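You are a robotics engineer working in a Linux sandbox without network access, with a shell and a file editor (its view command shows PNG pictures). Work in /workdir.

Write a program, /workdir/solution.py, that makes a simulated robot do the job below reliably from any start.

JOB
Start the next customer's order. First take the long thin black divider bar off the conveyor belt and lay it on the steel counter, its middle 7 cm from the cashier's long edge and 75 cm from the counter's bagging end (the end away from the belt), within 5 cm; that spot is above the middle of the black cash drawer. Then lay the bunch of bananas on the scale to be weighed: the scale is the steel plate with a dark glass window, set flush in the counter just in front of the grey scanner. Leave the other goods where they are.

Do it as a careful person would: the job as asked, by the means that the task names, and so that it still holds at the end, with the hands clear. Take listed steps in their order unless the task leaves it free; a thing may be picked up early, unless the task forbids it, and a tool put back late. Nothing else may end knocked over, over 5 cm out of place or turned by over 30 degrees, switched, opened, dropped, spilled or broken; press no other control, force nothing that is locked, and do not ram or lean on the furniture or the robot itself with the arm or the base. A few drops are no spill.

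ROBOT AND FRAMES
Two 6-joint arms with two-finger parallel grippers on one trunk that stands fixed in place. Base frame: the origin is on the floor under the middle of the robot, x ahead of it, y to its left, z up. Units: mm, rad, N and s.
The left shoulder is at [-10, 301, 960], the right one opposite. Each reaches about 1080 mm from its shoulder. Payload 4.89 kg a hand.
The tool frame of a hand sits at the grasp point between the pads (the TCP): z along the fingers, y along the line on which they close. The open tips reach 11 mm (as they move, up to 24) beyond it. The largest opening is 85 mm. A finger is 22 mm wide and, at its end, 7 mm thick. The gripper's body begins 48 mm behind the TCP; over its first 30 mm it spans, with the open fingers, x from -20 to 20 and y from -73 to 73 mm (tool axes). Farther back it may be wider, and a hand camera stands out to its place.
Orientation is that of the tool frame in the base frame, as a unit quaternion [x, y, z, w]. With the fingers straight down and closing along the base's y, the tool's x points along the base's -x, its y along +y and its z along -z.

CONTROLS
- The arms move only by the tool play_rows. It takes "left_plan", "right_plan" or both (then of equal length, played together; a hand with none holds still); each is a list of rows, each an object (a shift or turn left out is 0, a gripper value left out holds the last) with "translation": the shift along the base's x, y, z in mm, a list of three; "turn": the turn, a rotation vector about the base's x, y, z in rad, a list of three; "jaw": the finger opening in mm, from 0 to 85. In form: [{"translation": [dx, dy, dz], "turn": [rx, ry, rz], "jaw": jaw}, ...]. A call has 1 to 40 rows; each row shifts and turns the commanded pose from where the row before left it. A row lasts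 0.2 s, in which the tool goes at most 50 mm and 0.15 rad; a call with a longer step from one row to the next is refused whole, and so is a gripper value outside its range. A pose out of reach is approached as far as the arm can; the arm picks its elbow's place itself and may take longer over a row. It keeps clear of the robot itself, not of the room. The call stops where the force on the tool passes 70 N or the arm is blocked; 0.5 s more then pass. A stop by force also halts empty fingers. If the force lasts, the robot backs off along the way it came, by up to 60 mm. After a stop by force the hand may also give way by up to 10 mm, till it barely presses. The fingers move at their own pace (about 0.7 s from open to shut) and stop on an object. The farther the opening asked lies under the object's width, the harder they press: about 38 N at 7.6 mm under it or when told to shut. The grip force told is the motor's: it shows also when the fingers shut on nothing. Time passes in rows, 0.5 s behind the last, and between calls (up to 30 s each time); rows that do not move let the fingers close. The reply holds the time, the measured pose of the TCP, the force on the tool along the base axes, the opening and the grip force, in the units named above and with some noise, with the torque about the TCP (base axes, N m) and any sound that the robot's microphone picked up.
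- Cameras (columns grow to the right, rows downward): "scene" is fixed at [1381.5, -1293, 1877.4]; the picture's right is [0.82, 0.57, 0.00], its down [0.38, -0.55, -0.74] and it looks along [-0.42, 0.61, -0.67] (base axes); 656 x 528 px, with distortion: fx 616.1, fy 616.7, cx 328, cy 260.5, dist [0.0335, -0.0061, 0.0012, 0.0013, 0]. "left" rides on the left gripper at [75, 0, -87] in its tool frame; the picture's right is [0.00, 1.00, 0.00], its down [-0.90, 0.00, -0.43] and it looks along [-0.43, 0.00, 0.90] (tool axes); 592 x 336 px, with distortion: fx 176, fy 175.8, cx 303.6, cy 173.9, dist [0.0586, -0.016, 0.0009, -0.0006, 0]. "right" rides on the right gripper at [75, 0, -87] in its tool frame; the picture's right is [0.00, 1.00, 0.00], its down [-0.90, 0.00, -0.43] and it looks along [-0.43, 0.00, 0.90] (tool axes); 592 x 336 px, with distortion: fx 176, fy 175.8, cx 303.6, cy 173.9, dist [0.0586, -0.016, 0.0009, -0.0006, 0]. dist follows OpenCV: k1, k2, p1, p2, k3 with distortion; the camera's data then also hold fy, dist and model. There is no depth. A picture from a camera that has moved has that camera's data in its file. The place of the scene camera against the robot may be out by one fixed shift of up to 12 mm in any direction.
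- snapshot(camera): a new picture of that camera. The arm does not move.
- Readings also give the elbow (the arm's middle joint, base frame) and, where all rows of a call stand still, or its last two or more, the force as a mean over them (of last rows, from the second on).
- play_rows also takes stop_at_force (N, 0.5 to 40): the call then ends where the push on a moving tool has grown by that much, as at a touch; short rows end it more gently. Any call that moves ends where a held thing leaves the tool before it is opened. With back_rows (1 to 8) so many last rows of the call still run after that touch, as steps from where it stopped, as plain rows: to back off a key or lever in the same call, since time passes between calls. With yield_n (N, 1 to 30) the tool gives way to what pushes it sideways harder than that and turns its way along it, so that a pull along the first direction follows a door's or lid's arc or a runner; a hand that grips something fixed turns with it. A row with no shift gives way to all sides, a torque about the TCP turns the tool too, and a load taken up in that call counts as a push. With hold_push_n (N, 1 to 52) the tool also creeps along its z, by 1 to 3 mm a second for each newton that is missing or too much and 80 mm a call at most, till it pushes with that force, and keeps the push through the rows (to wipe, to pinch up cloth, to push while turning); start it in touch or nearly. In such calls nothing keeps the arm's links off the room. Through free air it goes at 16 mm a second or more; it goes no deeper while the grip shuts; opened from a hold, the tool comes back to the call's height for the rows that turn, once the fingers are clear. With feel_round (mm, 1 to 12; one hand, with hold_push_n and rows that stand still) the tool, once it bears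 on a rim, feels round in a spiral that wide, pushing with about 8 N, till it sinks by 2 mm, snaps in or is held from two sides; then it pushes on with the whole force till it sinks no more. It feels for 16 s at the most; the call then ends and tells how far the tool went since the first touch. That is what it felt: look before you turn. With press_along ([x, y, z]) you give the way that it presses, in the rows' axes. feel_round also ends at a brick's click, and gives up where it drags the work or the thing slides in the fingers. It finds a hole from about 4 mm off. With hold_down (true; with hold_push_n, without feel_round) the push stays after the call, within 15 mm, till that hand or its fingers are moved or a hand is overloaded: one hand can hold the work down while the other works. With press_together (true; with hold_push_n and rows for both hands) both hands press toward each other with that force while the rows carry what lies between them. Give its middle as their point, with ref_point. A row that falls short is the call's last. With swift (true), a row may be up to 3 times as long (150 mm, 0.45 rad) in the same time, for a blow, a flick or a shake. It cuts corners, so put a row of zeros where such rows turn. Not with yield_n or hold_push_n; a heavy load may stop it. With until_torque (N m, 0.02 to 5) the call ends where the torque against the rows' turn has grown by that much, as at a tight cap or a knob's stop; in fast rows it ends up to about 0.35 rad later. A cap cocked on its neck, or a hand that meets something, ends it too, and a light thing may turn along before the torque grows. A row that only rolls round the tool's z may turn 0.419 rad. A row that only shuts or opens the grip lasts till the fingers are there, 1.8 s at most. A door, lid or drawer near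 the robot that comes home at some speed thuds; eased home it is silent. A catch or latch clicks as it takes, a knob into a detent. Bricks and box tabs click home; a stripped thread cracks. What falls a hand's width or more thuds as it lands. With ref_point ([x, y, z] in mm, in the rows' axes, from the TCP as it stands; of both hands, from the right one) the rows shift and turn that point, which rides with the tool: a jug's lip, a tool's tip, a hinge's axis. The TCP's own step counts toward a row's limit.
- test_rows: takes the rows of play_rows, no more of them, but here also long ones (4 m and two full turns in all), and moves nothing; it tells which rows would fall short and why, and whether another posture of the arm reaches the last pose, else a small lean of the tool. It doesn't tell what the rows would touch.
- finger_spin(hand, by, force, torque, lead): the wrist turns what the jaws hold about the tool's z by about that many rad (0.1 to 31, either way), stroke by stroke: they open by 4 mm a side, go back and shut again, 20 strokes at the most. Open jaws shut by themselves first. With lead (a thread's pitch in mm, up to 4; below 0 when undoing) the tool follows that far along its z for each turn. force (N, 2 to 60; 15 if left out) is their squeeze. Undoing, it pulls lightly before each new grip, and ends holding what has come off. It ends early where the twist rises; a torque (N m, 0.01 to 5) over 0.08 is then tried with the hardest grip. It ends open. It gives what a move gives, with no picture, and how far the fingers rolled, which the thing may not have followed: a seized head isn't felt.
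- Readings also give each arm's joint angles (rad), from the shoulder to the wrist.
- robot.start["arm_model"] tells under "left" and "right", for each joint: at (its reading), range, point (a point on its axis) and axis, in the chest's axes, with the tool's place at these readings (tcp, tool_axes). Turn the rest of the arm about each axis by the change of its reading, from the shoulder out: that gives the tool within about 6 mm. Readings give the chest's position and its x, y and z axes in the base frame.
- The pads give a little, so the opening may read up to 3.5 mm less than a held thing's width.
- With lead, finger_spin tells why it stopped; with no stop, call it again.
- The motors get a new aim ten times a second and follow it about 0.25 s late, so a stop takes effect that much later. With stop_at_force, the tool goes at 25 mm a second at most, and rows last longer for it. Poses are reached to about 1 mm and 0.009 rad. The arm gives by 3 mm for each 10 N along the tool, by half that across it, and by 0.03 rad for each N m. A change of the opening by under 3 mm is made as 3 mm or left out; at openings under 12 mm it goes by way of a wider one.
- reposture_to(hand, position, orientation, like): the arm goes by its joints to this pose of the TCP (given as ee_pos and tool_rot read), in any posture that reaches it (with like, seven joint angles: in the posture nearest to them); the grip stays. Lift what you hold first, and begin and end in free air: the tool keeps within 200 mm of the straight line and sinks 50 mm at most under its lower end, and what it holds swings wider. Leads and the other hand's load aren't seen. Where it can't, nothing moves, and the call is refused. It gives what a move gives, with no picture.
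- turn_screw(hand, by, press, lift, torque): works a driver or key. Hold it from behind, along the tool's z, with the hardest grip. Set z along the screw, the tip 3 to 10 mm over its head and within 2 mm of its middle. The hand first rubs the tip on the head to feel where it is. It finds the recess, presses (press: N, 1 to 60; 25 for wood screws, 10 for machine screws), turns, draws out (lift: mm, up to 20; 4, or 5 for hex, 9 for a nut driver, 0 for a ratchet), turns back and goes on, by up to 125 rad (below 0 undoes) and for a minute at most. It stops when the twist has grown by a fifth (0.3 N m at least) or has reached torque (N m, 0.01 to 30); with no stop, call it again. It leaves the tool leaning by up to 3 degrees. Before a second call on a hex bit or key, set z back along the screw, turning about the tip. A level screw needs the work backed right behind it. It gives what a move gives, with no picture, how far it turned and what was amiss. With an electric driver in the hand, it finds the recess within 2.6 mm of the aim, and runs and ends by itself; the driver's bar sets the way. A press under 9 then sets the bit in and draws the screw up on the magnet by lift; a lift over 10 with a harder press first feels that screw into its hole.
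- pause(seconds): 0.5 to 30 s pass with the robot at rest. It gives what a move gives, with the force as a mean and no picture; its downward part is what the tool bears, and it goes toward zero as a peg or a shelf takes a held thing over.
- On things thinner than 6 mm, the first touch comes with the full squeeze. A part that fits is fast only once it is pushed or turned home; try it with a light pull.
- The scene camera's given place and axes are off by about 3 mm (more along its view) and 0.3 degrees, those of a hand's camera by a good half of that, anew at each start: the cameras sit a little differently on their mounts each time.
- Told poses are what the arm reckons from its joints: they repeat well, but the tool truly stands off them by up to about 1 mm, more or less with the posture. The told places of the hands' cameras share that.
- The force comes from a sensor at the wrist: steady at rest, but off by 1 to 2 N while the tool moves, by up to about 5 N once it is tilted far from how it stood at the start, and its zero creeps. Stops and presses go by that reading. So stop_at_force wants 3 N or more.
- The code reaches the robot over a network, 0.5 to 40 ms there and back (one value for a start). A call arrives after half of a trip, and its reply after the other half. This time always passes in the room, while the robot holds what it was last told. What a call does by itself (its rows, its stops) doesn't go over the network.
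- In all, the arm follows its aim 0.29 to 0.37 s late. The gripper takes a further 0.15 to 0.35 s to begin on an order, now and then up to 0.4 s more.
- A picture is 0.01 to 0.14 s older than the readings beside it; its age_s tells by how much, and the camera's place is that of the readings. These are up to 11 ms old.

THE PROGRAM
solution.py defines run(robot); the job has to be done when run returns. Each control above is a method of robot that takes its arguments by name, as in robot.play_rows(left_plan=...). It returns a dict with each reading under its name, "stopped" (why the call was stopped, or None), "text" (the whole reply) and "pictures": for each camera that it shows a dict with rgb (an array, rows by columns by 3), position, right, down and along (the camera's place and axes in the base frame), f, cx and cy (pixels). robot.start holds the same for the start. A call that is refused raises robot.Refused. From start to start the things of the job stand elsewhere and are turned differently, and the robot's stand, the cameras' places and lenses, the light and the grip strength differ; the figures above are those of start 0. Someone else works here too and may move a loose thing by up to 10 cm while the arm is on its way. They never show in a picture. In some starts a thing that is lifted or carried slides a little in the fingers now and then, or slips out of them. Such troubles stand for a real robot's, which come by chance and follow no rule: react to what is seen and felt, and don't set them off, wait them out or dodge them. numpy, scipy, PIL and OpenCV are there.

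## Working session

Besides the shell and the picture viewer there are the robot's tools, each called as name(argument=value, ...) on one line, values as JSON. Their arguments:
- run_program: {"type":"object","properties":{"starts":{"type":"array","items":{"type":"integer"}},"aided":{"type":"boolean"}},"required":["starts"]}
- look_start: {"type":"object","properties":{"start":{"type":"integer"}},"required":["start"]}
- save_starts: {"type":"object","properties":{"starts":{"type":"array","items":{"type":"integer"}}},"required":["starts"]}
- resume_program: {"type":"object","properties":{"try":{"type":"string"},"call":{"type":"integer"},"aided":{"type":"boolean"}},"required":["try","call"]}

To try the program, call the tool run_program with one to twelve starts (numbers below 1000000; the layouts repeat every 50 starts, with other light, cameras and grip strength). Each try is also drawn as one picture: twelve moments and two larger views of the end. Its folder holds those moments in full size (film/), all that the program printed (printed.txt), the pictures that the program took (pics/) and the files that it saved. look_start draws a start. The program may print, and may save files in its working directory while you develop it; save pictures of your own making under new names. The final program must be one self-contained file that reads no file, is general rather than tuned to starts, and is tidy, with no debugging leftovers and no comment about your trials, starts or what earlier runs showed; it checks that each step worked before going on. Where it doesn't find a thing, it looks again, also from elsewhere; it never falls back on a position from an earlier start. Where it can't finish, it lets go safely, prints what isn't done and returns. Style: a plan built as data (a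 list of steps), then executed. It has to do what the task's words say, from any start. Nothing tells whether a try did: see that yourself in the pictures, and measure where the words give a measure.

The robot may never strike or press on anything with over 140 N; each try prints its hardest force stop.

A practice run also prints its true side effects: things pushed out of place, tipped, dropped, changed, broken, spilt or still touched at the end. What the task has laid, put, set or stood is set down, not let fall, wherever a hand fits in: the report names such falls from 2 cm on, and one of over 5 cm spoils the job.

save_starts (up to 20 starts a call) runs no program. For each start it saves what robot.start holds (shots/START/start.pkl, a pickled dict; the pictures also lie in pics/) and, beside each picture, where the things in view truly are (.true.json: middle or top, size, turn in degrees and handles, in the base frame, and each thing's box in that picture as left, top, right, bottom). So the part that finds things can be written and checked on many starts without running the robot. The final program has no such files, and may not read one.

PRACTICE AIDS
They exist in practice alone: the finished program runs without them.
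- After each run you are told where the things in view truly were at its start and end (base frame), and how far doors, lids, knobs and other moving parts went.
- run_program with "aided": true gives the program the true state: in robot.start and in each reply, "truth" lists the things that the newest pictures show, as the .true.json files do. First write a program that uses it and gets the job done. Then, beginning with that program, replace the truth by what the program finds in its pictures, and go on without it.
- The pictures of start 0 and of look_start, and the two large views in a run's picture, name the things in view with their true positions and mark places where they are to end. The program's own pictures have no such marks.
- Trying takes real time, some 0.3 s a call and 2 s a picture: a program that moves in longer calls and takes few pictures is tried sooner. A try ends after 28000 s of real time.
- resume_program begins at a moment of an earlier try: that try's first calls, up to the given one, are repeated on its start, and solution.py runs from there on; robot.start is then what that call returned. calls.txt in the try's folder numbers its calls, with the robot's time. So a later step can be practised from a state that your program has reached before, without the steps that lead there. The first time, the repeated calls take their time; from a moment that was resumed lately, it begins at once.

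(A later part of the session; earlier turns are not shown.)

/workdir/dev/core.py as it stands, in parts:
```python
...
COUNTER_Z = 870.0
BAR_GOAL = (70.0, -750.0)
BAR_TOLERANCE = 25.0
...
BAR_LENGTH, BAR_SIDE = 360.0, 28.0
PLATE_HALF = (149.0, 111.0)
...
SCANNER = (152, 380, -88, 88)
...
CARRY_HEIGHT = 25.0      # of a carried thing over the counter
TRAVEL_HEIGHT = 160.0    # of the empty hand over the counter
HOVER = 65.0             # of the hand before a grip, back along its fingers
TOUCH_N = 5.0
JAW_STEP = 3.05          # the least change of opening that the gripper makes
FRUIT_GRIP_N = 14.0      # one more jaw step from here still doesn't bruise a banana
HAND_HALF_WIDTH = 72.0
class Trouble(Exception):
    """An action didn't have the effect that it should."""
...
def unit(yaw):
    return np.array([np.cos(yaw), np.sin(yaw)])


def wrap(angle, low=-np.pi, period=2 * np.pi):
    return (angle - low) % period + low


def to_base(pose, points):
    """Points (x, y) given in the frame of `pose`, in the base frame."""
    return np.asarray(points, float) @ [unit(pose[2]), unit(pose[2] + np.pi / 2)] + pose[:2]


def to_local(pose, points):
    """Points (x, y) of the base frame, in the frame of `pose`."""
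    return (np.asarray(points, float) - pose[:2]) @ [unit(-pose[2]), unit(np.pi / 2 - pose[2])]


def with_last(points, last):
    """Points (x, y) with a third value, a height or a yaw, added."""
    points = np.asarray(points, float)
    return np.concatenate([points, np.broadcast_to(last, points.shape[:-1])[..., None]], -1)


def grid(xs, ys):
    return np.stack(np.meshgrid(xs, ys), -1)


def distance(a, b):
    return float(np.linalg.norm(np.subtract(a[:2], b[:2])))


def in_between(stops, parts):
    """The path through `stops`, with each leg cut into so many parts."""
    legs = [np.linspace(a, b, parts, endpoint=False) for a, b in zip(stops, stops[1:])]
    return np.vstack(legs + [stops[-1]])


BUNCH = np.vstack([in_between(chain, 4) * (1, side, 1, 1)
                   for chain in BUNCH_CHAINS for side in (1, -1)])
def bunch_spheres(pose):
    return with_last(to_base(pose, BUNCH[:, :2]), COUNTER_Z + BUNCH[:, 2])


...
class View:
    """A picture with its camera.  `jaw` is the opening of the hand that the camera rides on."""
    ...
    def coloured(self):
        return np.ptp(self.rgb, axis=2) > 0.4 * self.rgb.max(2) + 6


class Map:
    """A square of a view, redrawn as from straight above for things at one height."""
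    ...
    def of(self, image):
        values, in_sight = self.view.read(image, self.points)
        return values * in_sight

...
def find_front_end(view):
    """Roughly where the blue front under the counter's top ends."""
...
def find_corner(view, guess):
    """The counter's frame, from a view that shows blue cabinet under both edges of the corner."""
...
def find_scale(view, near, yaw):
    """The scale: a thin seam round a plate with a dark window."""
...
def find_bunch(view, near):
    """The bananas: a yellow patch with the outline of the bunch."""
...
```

```bash
cd /workdir; cat >> dev/core.py <<'E'


# ---------------------------------------------------------------- hands

def tool_rotation(yaw, tilt):
    return Rotation.from_euler("ZY", [yaw, np.pi - tilt])


class Hand:
    """One arm with its gripper and camera."""

    def __init__(self, robot, side):
        self.robot, self.side = robot, side
        self.reply = robot.start
        self.jaw = min(self.reading("width"), 85.0)

    def reading(self, name):
        return self.reply[f"{self.side}_{name}"]

    @property
    def pose(self):
        _, closing, fingers = Rotation.from_quat(self.reading("tool_rot")).as_matrix().T
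        yaw = np.arctan2(-closing[0], closing[1])
        tilt = np.arctan2(fingers[:2] @ unit(yaw), -fingers[2])
        return np.array([*self.reading("ee_pos"), yaw, tilt])

    @property
    def holds(self):
        return self.reading("grip_force") > 3 and self.reading("width") > 15

    def look(self):
        picture = self.robot.snapshot(camera=self.side)["pictures"][self.side]
        return View(picture, self.reading("width"))

    def load(self):
        """The downward force on the hand at rest."""
        self.reply = self.robot.pause(seconds=0.5)
        return -self.reading("force")[2]

    def set_jaw(self, opening):
        self.jaw = float(opening)
        self._play([{"jaw": self.jaw}, {}, {}])

    def squeeze(self, force):
        """Close step by step until the fingers press with at least this force."""
        while self.reading("grip_force") < force and self.jaw > 16:
            self.set_jaw(self.jaw - JAW_STEP)

    def move(self, *poses, pace=1.0):
        """Go through the poses in free air."""
        for path in (poses, poses[-1:]):
            stopped = self._follow(path, pace)
            if stopped:
                raise Trouble(stopped)
            if np.linalg.norm(self.pose[:3] - poses[-1][:3]) < 4:
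                return
        raise Trouble(f"the {self.side} hand doesn't reach its aim")

    def feel(self, pose):
        """Go slowly toward the pose; True if a touch ended the move."""
        return bool(self._follow([pose], 0.5, stop_at_force=TOUCH_N))

    def rise(self):
        """Draw the hand back along its fingers, clear of the goods."""
        pose = self.pose
        missing = COUNTER_Z + TRAVEL_HEIGHT - pose[2]
        if missing > 5:
            back = backed_off(pose, min(missing, HOVER))
            self.move(back, np.array([*back[:2], pose[2] + missing, *pose[3:]]))

    def travel(self, pose):
        """Go to the pose over the tops of the goods."""
        self.rise()
        above = np.array([*pose[:2], max(pose[2], COUNTER_Z + TRAVEL_HEIGHT), *pose[3:]])
        self.move(above, pose)

    def _follow(self, poses, pace, **options):
        limits = pace * np.array([40.0, 0.12])
        last = self.pose
        rotation = Rotation.from_quat(self.reading("tool_rot"))
        rows = []
        for aim in poses:
            change = [np.linalg.norm(aim[:3] - last[:3]), np.linalg.norm(aim[3:] - last[3:])]
            for pose in np.linspace(last, aim, int(max(change / limits)) + 2)[1:]:
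                turned = tool_rotation(*pose[3:])
                rows.append({"translation": (pose[:3] - last[:3]).tolist(),
                             "turn": (turned * rotation.inv()).as_rotvec().tolist()})
                last, rotation = pose, turned
        for first in range(0, len(rows), 40):
            if self._play(rows[first:first + 40], **options):
                break
        return self.reply["stopped"]

    def _play(self, rows, **options):
        self.reply = self.robot.play_rows(**{f"{self.side}_plan": rows}, **options)
        return self.reply["stopped"]


def backed_off(pose, length):
    """A hand's pose, drawn back along its fingers."""
    yaw, tilt = pose[3:]
    return pose + length * np.array([*-np.sin(tilt) * unit(yaw), np.cos(tilt), 0, 0])


class Grip(NamedTuple):
    """How the hand sits on a thing that lies on the counter."""
    along: float     # from the thing's middle along its x
    height: float    # over the counter
    turn: float      # the hand's yaw less the thing's
    tilt: float
    opening: float   # of the jaws, to come and to leave

    def hand_pose(self, thing, lift=0.0):
        return np.array([*to_base(thing, (self.along, 0)), COUNTER_Z + self.height + lift,
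                         thing[2] + self.turn, self.tilt])


# ---------------------------------------------------------------- the job

class Checkout:
    """What is known of the checkout, and the actions that the plan is made of."""

    def __init__(self, robot):
        self.robot = robot
        self.left, self.hand = Hand(robot, "left"), Hand(robot, "right")
        self.counter = self.scale = self.bar = self.bunch = None
        self.view = None          # the right hand's latest picture
        self.grip = None          # set while the fingers stand round a thing
        self.empty_load = 0.0

    # Places and looks

    def spot(self, inward, along, yaw=0.0):
        """A pose given in the counter's frame."""
        return with_last(to_base(self.counter, (inward, along)), self.counter[2] + yaw)

    def inward(self, place):
        return to_local(self.counter, place[:2])[0]

    def along(self, place):
        return to_local(self.counter, place[:2])[1]

    def scene(self):
        return View(self.robot.snapshot(camera="scene")["pictures"]["scene"])

    def look_at(self, place):
        """Look at a place from above; the farther in it is, the more from the cashier's side."""
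        inward = np.clip(self.inward(place), 120, 640)
        height, back, tilt = (np.interp(inward, (300, 600), ends)
                              for ends in ((265, 230), (55, 150), np.radians((15, 35))))
        x, y, yaw = self.spot(inward - back, self.along(place))
        self.hand.travel(np.array([x, y, COUNTER_Z + height, yaw, tilt]))
        if self.hand.jaw < 80:
            self.hand.set_jaw(85)
        self.view = self.hand.look()
        return self.view

    def search(self, name, find, places):
        """Look at one place after another until the thing is seen."""
        for place in places:
            if place is not None:
                found = find(self.look_at(place), place)
                if found is not None and distance(found, place) > 120:
                    found = find(self.look_at(found), found)
                if found is not None:
                    return found
        raise Trouble(f"the {name} can't be found")

    def measure_counter(self):
        """Find the corner of the cashier's edge and the bagging end with the left hand."""
        def look_from(x, y):
            self.left.travel(np.array([x, y, COUNTER_Z + 330, 0, np.radians(10)]))
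            return self.left.look()

        for place in ((330, 450), (300, 700), (380, 250)):
            guess = find_front_end(look_from(*place))
            if guess is not None:
                self.counter = find_corner(look_from(*to_base(guess, (-20, 200))), guess)
                if self.counter is not None:
                    return
        raise Trouble("the counter's corner can't be found")

    def locate_scale(self):
        shoulder = self.along(self.robot.start["arm_model"]["right"]["point"][0])
        places = [self.spot(inward, shoulder + aside)
                  for inward, aside in ((430, 0), (350, 150), (350, -150), (550, 0))]
        self.scale = self.search(
            "scale", lambda view, near: find_scale(view, near, self.counter[2]), places)

    def locate_bar(self):
        beside = self.along(self.scale)
        places = [self.bar, self.spot(620, beside - 170), self.spot(560, beside - 60),
                  self.spot(560, beside - 300), self.spot(350, beside), self.spot(120, beside),
                  self.spot(*BAR_GOAL)]
        self.bar = self.search("divider bar", find_bar, places)
        self.bar[2] = wrap(self.bar[2], self.counter[2] - 0.75 * np.pi, np.pi)

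    def locate_bunch(self):
        beside = self.along(self.scale)
        places = [find_bunch(self.scene(), self.spot(300, beside + 200)), self.bunch]
        places += [self.spot(200, beside + aside) for aside in (200, 0, 450)] + [self.scale]
        self.bunch = self.search("bunch of bananas", find_bunch, places)
        self.bunch[2] = wrap(self.bunch[2])

    # Taking, carrying and setting down

    def approach(self, thing, grip, track):
        """Bring the open fingers round a thing, watching that it stays put; gives its pose."""
        def still_there(pose, slack):
            seen = track(self.hand.look(), pose)
            if seen is None or distance(grip.hand_pose(seen), grip.hand_pose(pose)) > slack:
                raise Trouble("it no longer lies where it was seen")
            return seen

        self.hand.set_jaw(grip.opening)
        self.hand.travel(backed_off(grip.hand_pose(thing), HOVER))
        thing = still_there(thing, 15)
        touched = self.hand.feel(grip.hand_pose(thing))
        if touched and self.hand.pose[2] > COUNTER_Z + grip.height + 5:
            raise Trouble("the fingers met something on their way down")
        still_there(thing, 10)
        self.empty_load = self.hand.load()
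        self.grip = grip
        return thing

    def held_pose(self):
        """Where the thing in the hand is, going by the hand."""
        x, y, _, yaw, _ = self.hand.pose
        yaw -= self.grip.turn
        return with_last((x, y) - self.grip.along * unit(yaw), yaw)

    def carry(self, aim):
        """Carry the held thing to a pose, low over the counter."""
        start = self.held_pose()
        path = in_between([start, aim], 1 + int(abs(aim[2] - start[2]) / 0.06))
        self.hand.move(*[self.grip.hand_pose(pose, CARRY_HEIGHT) for pose in path], pace=0.55)
        if not self.hand.holds:
            raise Trouble("it slipped out of the fingers")

    def lift(self):
        self.hand.move(self.grip.hand_pose(self.held_pose(), CARRY_HEIGHT), pace=0.15)

    def let_go(self):
        """Set down whatever the hand holds, open the fingers and draw them clear."""
        if self.grip is not None:
            if self.hand.holds and self.hand.pose[2] > COUNTER_Z + self.grip.height + 2:
                self.hand.feel(self.grip.hand_pose(self.held_pose(), -6))
            self.hand.set_jaw(self.grip.opening)
            self.grip = None
        self.hand.rise()

    # The divider bar

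    def bar_route(self, bunch, margin=0.0):
        """Stops that take the bar to its goal past the bananas, or None if they are in the way.

        The bar is drawn out lengthwise from between the scanner and the goods, turned in the
        free space in front of the scale, and taken along the cashier's edge.
        """
        stops = [self.bar]
        heading = self.bar[2] - self.counter[2]
        if self.inward(self.bar) > 400 and abs(heading) < 0.7:
            out = (self.inward(self.bar) - 400) / np.cos(heading)
            stops.append(with_last(to_base(self.bar, (-out, 0)), self.bar[2]))
        if self.along(self.bar) < self.along(self.scale) + 100:
            stops.append(self.spot(100, self.along(self.scale), heading))
        for lane in (BAR_GOAL[0], 55, 45):
            route = stops + [self.spot(*place, -np.pi / 2) for place in
                             ((lane, self.along(stops[-1])), (lane, BAR_GOAL[1]), BAR_GOAL)]
            if route_clearance(route, bunch) > 8 + margin:
                return route[1:]
        return None

    def clear_way(self):
        """If the bananas lie in the bar's way, move them aside by as little as will do."""
        self.locate_bunch()
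        self.locate_bar()
        if self.bar_route(self.bunch) is not None:
            return
        shifts = sorted(grid(range(0, 161, 20), range(0, 161, 20)).reshape(-1, 2),
                        key=np.linalg.norm)
        for shift in shifts:
            aside = self.spot(*to_local(self.counter, self.bunch[:2]) + shift,
                              self.bunch[2] - self.counter[2])
            if self.bar_route(aside, margin=10) is not None:
                self.take_bunch()
                self.carry_bunch_through([aside])
                self.let_go()
                self.locate_bunch()
                self.locate_bar()
                return
        raise Trouble("the bananas can't be put out of the bar's way")

    def bar_grip(self):
        """The grip nearest the bar's middle that is in reach and has room for the hand."""
        area = Map(self.view, self.bar, 300, 5)
        goods = cv2.erode(area.of(self.view.coloured()), np.ones((3, 3))) > 0.5
        scanner = to_base(self.scale, grid(np.arange(*SCANNER[:2], 8), SCANNER[2:]))
        obstacles = to_local(self.bar, np.vstack([area.points[goods][:, :2], *scanner]))
        shoulder = self.robot.start["arm_model"]["right"]["point"][0]
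        tilt = np.radians(25 if self.inward(self.bar) > 350 else 0)

        def room(grip):
            beside = np.abs(obstacles[:, 0] - grip.along + 30) < 45
            return np.abs(obstacles[beside, 1]).min(initial=HAND_HALF_WIDTH)

        grips = [Grip(along, 28, 0, tilt, 52) for along in (0, -35, -70, -100, -130, -160)]
        grips = [grip for grip in grips if distance(grip.hand_pose(self.bar), shoulder) < 995]
        if not grips:
            raise Trouble("the bar is out of reach")
        return max(grips, key=room)

    def take_bar(self):
        self.bar = self.approach(self.bar, self.bar_grip(), track_bar)
        self.hand.set_jaw(0)
        if not self.hand.holds or abs(self.hand.reading("width") - BAR_SIDE) > 5:
            raise Trouble("the fingers didn't close on the bar")
        self.lift()

    def carry_bar(self):
        seen = find_bunch(self.scene(), self.bunch)
        if seen is not None and distance(seen, self.bunch) > 25:
            self.bunch = seen
        route = self.bar_route(self.bunch)
        if route is None:
            raise Trouble("the bananas lie in the bar's way")
        try:
            for stop in route:
                self.carry(stop)
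        finally:
            self.bar = self.held_pose()

    def check_bar(self):
        self.locate_bar()
        miss = distance(self.bar, self.spot(*BAR_GOAL))
        if miss > BAR_TOLERANCE:
            raise Trouble(f"the bar lies {miss:.0f} mm from its goal")

    # The bananas

    def take_bunch(self):
        """Take the bunch by its neck: the fruit would wedge itself out of the fingers."""
        yaw = self.bunch[2]
        turn = 0 if abs(yaw) < np.radians(125) else -np.pi * np.sign(yaw)
        self.bunch = self.approach(self.bunch, Grip(69, 31, turn, 0, 64), track_bunch)
        self.hand.set_jaw(46)
        self.hand.squeeze(FRUIT_GRIP_N)
        if not self.hand.holds:
            raise Trouble("the fingers didn't close on the bananas")
        self.lift()

    def carry_bunch_through(self, stops):
        try:
            for stop in stops:
                if not self.hand.holds or self.hand.load() - self.empty_load < 3:
                    raise Trouble("the hand doesn't bear the bananas' weight")
                self.hand.squeeze(FRUIT_GRIP_N - 2)
                self.carry(stop)
        finally:
            self.bunch = self.held_pose()

    def carry_bunch(self):
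        """To the scale, turned in front of it so that the crown points to the cashier."""
        yaw = self.bunch[2] - self.counter[2]
        final = -self.grip.turn if self.grip.turn else np.copysign(np.radians(150), yaw)
        stops = [with_last(self.scale[:2], self.counter[2] + final)]
        if abs(self.along(self.bunch) - self.along(self.scale)) > 60 or abs(final - yaw) > 0.7:
            stops[:0] = [self.spot(250, self.along(self.scale), turned) for turned in (yaw, final)]
        self.carry_bunch_through(stops)

    def check_bunch(self):
        self.locate_bunch()
        extent = np.abs(to_local(self.scale, bunch_spheres(self.bunch)[:, :2])) + BUNCH[:, 3:]
        if (extent > PLATE_HALF).any():
            raise Trouble("the bananas reach over the scale's edge")


def route_clearance(route, bunch):
    """The least gap between the bananas and the bar, with the fingers on it, along a route."""
    fruit = bunch_spheres(bunch)[:, :2]
    gaps = []
    for pose in in_between(route, 20):
        offsets = np.abs(to_local(pose, fruit))
        for half in ((BAR_LENGTH / 2, BAR_SIDE / 2), (BAR_LENGTH / 4, BAR_SIDE)):
            gaps.append(np.linalg.norm(np.maximum(offsets - half, 0), axis=1) - BUNCH[:, 3])
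    return np.min(gaps)


# ---------------------------------------------------------------- the plan

class Step(NamedTuple):
    """Actions that are run in order, and again from the first if one of them goes wrong."""
    name: str
    tries: int
    actions: tuple


PLAN = [
    Step("measure the counter", 2, (Checkout.measure_counter,)),
    Step("find the scale", 2, (Checkout.locate_scale,)),
    Step("lay the divider bar on the counter", 8,
         (Checkout.clear_way, Checkout.take_bar, Checkout.carry_bar, Checkout.let_go,
          Checkout.check_bar)),
    Step("lay the bananas on the scale", 8,
         (Checkout.locate_bunch, Checkout.take_bunch, Checkout.carry_bunch, Checkout.let_go,
          Checkout.check_bunch)),
]


def attempt(checkout, name, actions):
    try:
        for action in actions:
            action(checkout)
    except (Trouble, checkout.robot.Refused) as trouble:
        print(f"{name}: {trouble}")
        return False
    return True


def run(robot):
    checkout = Checkout(robot)
    for index, step in enumerate(PLAN):
        for _ in range(step.tries):
            if attempt(checkout, step.name, step.actions):
                print(f"done: {step.name}")
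                break
            attempt(checkout, "let go", (Checkout.let_go,))
        else:
            print("not done: " + "; ".join(rest.name for rest in PLAN[index:]))
            return
E
cat > dev/hooks.py <<'E'


# ===== development hooks
import pickle as _pk, time as _time
_log=open('log.txt','w'); _T={}; _data=[]; _last={}
def _L(*a): _log.write(' '.join(str(x) for x in a)+'\n'); _log.flush()
_print=print
def print(*a): _print(*a); _L('##',*a)
def _tp(n):
    B=_T.get(n)
    return None if B is None else np.array([*(B.get('centre') or B['top'])[:2],np.radians(B['yaw'])])
class _R:
    def __init__(s,r): s.r=r; s.start=r.start; s.Refused=r.Refused; s.u(r.start)
    def u(s,r):
        for t in r.get('truth') or []: _T[t['name']]=t
        if 'right_width' in r: _last.update(r)
        return r
    def show(s,n,r,h='right'): _L(n,r['time_s'],r[h+'_ee_pos'],'F',r[h+'_force'],'w',r[h+'_width'],r[h+'_grip_force'],'q',r[h+'_joint angles'],r['stopped'] or '',[l for l in r['text'].split('\n') if 'sound' in l or 'heard' in l] or '')
    def play_rows(s,**k):
        h='left' if 'left_plan' in k else 'right'; r=s.u(s.r.play_rows(**k)); row=k[h+'_plan'][0]
        s.show(f"jaw{row['jaw']:.0f}" if 'jaw' in row else 'feel' if 'stop_at_force' in k else 'go',r,h); return r
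    def pause(s,**k): r=s.u(s.r.pause(**k)); s.show('pause',r); return r
    def snapshot(s,camera):
        r=s.u(s.r.snapshot(camera=camera)); _data.append(['?',r['pictures'][camera],dict(_T),None if camera=='scene' else _last[camera+'_width']]); return r
def _spy(name,thing,per):
    f=globals()[name]
    def g(view,*a):
        t0=_time.process_time(); p=f(view,*a); t=_tp(thing); _data[-1][0]=(name,a)
        if t is not None and thing=='scale': t=t*[1,1,0]+([0,0,0] if name=='find_scale' else [-455,1167,0])
        e=None if p is None or t is None else np.r_[to_local(t,p[:2]),np.degrees(wrap(p[2]-t[2],-per/2,per))].round(1)
        _L('>>',name,'scene' if _data[-1][3] is None else '',None if p is None else (p*[1,1,57.3]).round(),'err',e,'true',None if t is None else (t*[1,1,57.3]).round(),f'{_time.process_time()-t0:.1f}s')
        if _CHEAT and name=='find_bar' and t is not None and (e is None or np.abs(e).max()>20): _L('>> CHEAT'); return t
        return p
    globals()[name]=g
for _a in (('find_front_end','scale',7),('find_corner','scale',7),('find_scale','scale',7),('find_bar','lane divider bar',np.pi),('track_bar','lane divider bar',np.pi),('find_bunch','bunch of bananas',2*np.pi),('track_bunch','bunch of bananas',2*np.pi)): _spy(*_a)
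_run=run
def run(robot):
    try: _run(_R(robot))
    finally: _pk.dump(_data,open('data.pkl','wb'))
_CHEAT=False
E
(cat dev/core.py dev/hooks.py; echo _CHEAT=True) > solution.py
```

```text
(no output)
```

run_program(starts=[23,1,21], aided=true)

```text
start 23: the program ran to its end; ended at 133 s after 85 calls; force stops 0; side effects: none; picture: runs/008_start23/film.png
truly, at the start (base frame, mm): lane divider bar middle [1038.0, -593.0, 884.0], turned 162.0 degrees; front strip top [535.0, 0.0, 870.0], turned -90.0 degrees; bunch of bananas middle [617.0, -227.0, 903.0], turned -6.0 degrees; scale top [860.0, -417.0, 870.0], turned -90.0 degrees; crumpled receipt middle [571.0, -700.0, 885.0], turned -90.0 degrees; grey bank card middle [715.0, -110.0, 870.0], turned -96.0 degrees; cash drawer middle [527.0, 6.0, 752.0], slid to 0.0 (shut 0.0, open 310.0); ink pad middle [335.0, -790.0, 878.0], turned 0.0 degrees; tomato soup can middle [820.0, 90.0, 920.0], turned -65.0 degrees; sweet corn can middle [840.0, -110.0, 925.0], turned -85.0 degrees; tomato soup can middle [850.0, -10.0, 920.0], turned -110.0 degrees; blue gift card middle [755.0, -245.0, 870.0], turned -70.0 degrees; baked beans can middle [800.0, 180.0, 925.0], turned -90.0 degrees
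truly, at the end (base frame, mm): lane divider bar middle [1038.0, -593.0, 884.0], turned 162.0 degrees; front strip top [535.0, 0.0, 870.0], turned -90.0 degrees; bunch of bananas middle [617.0, -227.0, 903.0], turned -6.0 degrees; scale top [860.0, -417.0, 870.0], turned -90.0 degrees; number zero key middle [1117.0, -649.0, 1136.0], slid to -0.0 (shut 0.0, open 3.0); cracker box middle [996.0, -733.0, 915.0], turned -108.0 degrees; number one key middle [1124.0, -639.0, 1154.0], slid to -0.0 (shut 0.0, open 3.0); double zero key middle [1118.0, -680.0, 1135.0], slid to -0.0 (shut 0.0, open 3.0); number two key middle [1124.0, -660.0, 1154.0], slid to -0.0 (shut 0.0, open 3.0); number three key middle [1124.0, -681.0, 1153.0], slid to -0.0 (shut 0.0, open 3.0); number four key middle [1130.0, -639.0, 1173.0], slid to -0.0 (shut 0.0, open 3.0); enter key middle [1121.0, -702.0, 1143.0], slid to -0.0 (shut 0.0, open 3.0); number five key middle [1131.0, -660.0, 1172.0], slid to -0.0 (shut 0.0, open 3.0); number six key middle [1131.0, -681.0, 1171.0], slid to -0.0 (shut 0.0, open 3.0); number seven key middle [1137.0, -640.0, 1191.0], slid to -0.0 (shut 0.0, open 3.0); number eight key middle [1138.0, -661.0, 1190.0], slid to -0.0 (shut 0.0, open 3.0)
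truly, parts that move: cash drawer slides from 0 (shut) to 310 (open) mm: 0 at the start, 0 to 0 on the way, 0 at the end; lane light switch turns from -12 (shut) to 12 (open) degrees: 12 at the start, 12 to 12 on the way, 12 at the end; belt switch turns from -12 (shut) to 12 (open) degrees: -12 at the start, -12 to -12 on the way, -12 at the end; till power switch turns from -12 (shut) to 12 (open) degrees: 12 at the start, 12 to 12 on the way, 12 at the end; scale platter slides from 0 (shut) to 8 (open) mm: 0 at the start, 0 to 0 on the way, 0 at the end; number zero key slides from 0 (shut) to 3 (open) mm: -0 at the start, -0 to -0 on the way, -0 at the end; number one key slides from 0 (shut) to 3 (open) mm: -0 at the start, -0 to -0 on the way, -0 at the end; double zero key slides from 0 (shut) to 3 (open) mm: -0 at the start, -0 to -0 on the way, -0 at the end
done: measure the counter
done: find the scale
lay the divider bar on the counter: it no longer lies where it was seen
lay the divider bar on the counter: it no longer lies where it was seen
lay the divider bar on the counter: it no longer lies where it was seen
lay the divider bar on the counter: it no longer lies where it was seen
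lay the divider bar on the counter: it no longer lies where it was seen
lay the divider bar on the counter: it no longer lies where it was seen
lay the divider bar on the counter: it no longer lies where it was seen
lay the divider bar on the counter: it no longer lies where it was seen
not done: lay the divider bar on the counter; lay the bananas on the scale

start 1: the program ran to its end; ended at 115 s after 63 calls; force stops 0; side effects: none; picture: runs/008_start1/film.png
truly, at the start (base frame, mm): lane divider bar middle [1088.0, -593.0, 884.0], turned 162.0 degrees; front strip top [585.0, 0.0, 870.0], turned -90.0 degrees; bunch of bananas middle [672.0, -227.0, 903.0], turned -1.0 degrees; scale top [910.0, -417.0, 870.0], turned -90.0 degrees; crumpled receipt middle [621.0, -700.0, 885.0], turned -90.0 degrees; lane light switch middle [471.0, -504.0, 766.0], turned to 12.0 degrees (shut -12.0, open 12.0); belt switch middle [471.0, -418.0, 764.0], turned to -12.0 degrees (shut -12.0, open 12.0); cash drawer middle [577.0, 6.0, 752.0], slid to 0.0 (shut 0.0, open 310.0); ink pad middle [385.0, -790.0, 878.0], turned 0.0 degrees; grey bank card middle [765.0, -110.0, 870.0], turned -96.0 degrees; till power switch middle [471.0, -332.0, 766.0], turned to 12.0 degrees (shut -12.0, open 12.0); scale platter middle [916.0, -418.0, 864.0], slid to 0.0 (shut 0.0, open 8.0); blue gift card middle [805.0, -245.0, 870.0], turned -70.0 degrees
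truly, at the end (base frame, mm): lane divider bar middle [525.0, 0.0, 884.0], turned 90.0 degrees; front strip top [585.0, 0.0, 870.0], turned -90.0 degrees; bunch of bananas middle [918.0, -419.0, 903.0], turned -153.0 degrees; scale top [910.0, -417.0, 870.0], turned -90.0 degrees; scale platter middle [916.0, -418.0, 864.0], slid to 0.3 (shut 0.0, open 8.0); blue gift card middle [805.0, -245.0, 870.0], turned -70.0 degrees; coupon slip middle [945.0, -245.0, 870.0], its own corners [[911.0, -198.0, 870.0], [895.0, -274.0, 870.0], [978.0, -292.0, 870.0], [995.0, -216.0, 870.0]], 100% lying open; sweet corn can middle [890.0, -110.0, 925.0], turned -85.0 degrees; grey bank card middle [765.0, -110.0, 870.0], turned -96.0 degrees; crumpled receipt middle [621.0, -700.0, 885.0], turned -90.0 degrees; screen lead middle [1223.0, -376.0, 1019.0]; number zero key middle [1167.0, -649.0, 1136.0], slid to -0.0 (shut 0.0, open 3.0); number one key middle [1174.0, -639.0, 1154.0], slid to -0.0 (shut 0.0, open 3.0); apple middle [1020.0, -115.0, 903.0], turned -90.0 degrees; number four key middle [1180.0, -639.0, 1173.0], slid to -0.0 (shut 0.0, open 3.0); number two key middle [1174.0, -660.0, 1154.0], slid to -0.0 (shut 0.0, open 3.0)
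truly, parts that move: lane light switch turns from -12 (shut) to 12 (open) degrees: 12 at the start, 12 to 12 on the way, 12 at the end; belt switch turns from -12 (shut) to 12 (open) degrees: -12 at the start, -12 to -12 on the way, -12 at the end; cash drawer slides from 0 (shut) to 310 (open) mm: 0 at the start, 0 to 0 on the way, 0 at the end; till power switch turns from -12 (shut) to 12 (open) degrees: 12 at the start, 12 to 12 on the way, 12 at the end; scale platter slides from 0 (shut) to 8 (open) mm: 0 at the start, 0 to 0.3 on the way, 0.3 at the end; number zero key slides from 0 (shut) to 3 (open) mm: -0 at the start, -0 to -0 on the way, -0 at the end; number one key slides from 0 (shut) to 3 (open) mm: -0 at the start, -0 to -0 on the way, -0 at the end; double zero key slides from 0 (shut) to 3 (open) mm: -0 at the start, -0 to -0 on the way, -0 at the end
done: measure the counter
done: find the scale
done: lay the divider bar on the counter
done: lay the bananas on the scale

start 21: the program ran to its end; ended at 134 s after 87 calls; force stops 0; side effects: none; picture: runs/008_start21/film.png
truly, at the start (base frame, mm): lane divider bar middle [988.0, -593.0, 884.0], turned 162.0 degrees; front strip top [485.0, 0.0, 870.0], turned -90.0 degrees; bunch of bananas middle [549.0, -220.0, 903.0], turned -179.0 degrees; scale top [810.0, -417.0, 870.0], turned -90.0 degrees; grey bank card middle [665.0, -110.0, 870.0], turned -96.0 degrees; tomato soup can middle [770.0, 90.0, 920.0], turned -65.0 degrees; tomato soup can middle [800.0, -10.0, 920.0], turned -110.0 degrees; sweet corn can middle [790.0, -110.0, 925.0], turned -85.0 degrees; crumpled receipt middle [521.0, -700.0, 885.0], turned -90.0 degrees; baked beans can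 middle [750.0, 180.0, 925.0], turned -90.0 degrees; blue gift card middle [705.0, -245.0, 870.0], turned -70.0 degrees; macaroni box middle [900.0, 120.0, 960.0], turned -82.0 degrees; raisin box middle [920.0, -10.0, 935.0], turned -96.0 degrees; ink pad middle [285.0, -790.0, 878.0], turned 0.0 degrees; apple middle [920.0, -115.0, 903.0], turned -90.0 degrees; coupon slip middle [845.0, -245.0, 870.0], its own corners [[811.0, -198.0, 870.0], [795.0, -274.0, 870.0], [878.0, -292.0, 870.0], [895.0, -216.0, 870.0]], 100% lying open
truly, at the end (base frame, mm): lane divider bar middle [988.0, -593.0, 884.0], turned 162.0 degrees; front strip top [485.0, 0.0, 870.0], turned -90.0 degrees; bunch of bananas middle [549.0, -220.0, 903.0], turned -179.0 degrees; scale top [810.0, -417.0, 870.0], turned -90.0 degrees; number zero key middle [1067.0, -649.0, 1136.0], slid to -0.0 (shut 0.0, open 3.0); cracker box middle [946.0, -733.0, 915.0], turned -108.0 degrees; number one key middle [1074.0, -638.0, 1154.0], slid to -0.0 (shut 0.0, open 3.0); double zero key middle [1068.0, -680.0, 1135.0], slid to -0.0 (shut 0.0, open 3.0); number two key middle [1074.0, -660.0, 1154.0], slid to -0.0 (shut 0.0, open 3.0); number four key middle [1080.0, -639.0, 1173.0], slid to -0.0 (shut 0.0, open 3.0); number three key middle [1074.0, -681.0, 1153.0], slid to -0.0 (shut 0.0, open 3.0); enter key middle [1071.0, -702.0, 1143.0], slid to -0.0 (shut 0.0, open 3.0); number five key middle [1081.0, -660.0, 1172.0], slid to -0.0 (shut 0.0, open 3.0); number six key middle [1081.0, -681.0, 1171.0], slid to -0.0 (shut 0.0, open 3.0); number seven key middle [1087.0, -640.0, 1191.0], slid to -0.0 (shut 0.0, open 3.0); number eight key middle [1088.0, -661.0, 1190.0], slid to -0.0 (shut 0.0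, open 3.0)
truly, parts that move: lane light switch turns from -12 (shut) to 12 (open) degrees: 12 at the start, 12 to 12 on the way, 12 at the end; belt switch turns from -12 (shut) to 12 (open) degrees: -12 at the start, -12 to -12 on the way, -12 at the end; scale platter slides from 0 (shut) to 8 (open) mm: 0 at the start, 0 to 0 on the way, 0 at the end; number zero key slides from 0 (shut) to 3 (open) mm: -0 at the start, -0 to -0 on the way, -0 at the end; number one key slides from 0 (shut) to 3 (open) mm: -0 at the start, -0 to -0 on the way, -0 at the end; cash drawer slides from 0 (shut) to 310 (open) mm: 0 at the start, 0 to 0 on the way, 0 at the end; double zero key slides from 0 (shut) to 3 (open) mm: -0 at the start, -0 to -0 on the way, -0 at the end; number two key slides from 0 (shut) to 3 (open) mm: -0 at the start, -0 to -0 on the way, -0 at the end
done: measure the counter
done: find the scale
lay the divider bar on the counter: it no longer lies where it was seen
lay the divider bar on the counter: it no longer lies where it was seen
lay the divider bar on the counter: it no longer lies where it was seen
lay the divider bar on the counter: it no longer lies where it was seen
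lay the divider bar on the counter: it no longer lies where it was seen
lay the divider bar on the counter: it no longer lies where it was seen
lay the divider bar on the counter: it no longer lies where it was seen
lay the divider bar on the counter: it no longer lies where it was seen
not done: lay the divider bar on the counter; lay the bananas on the scale
```

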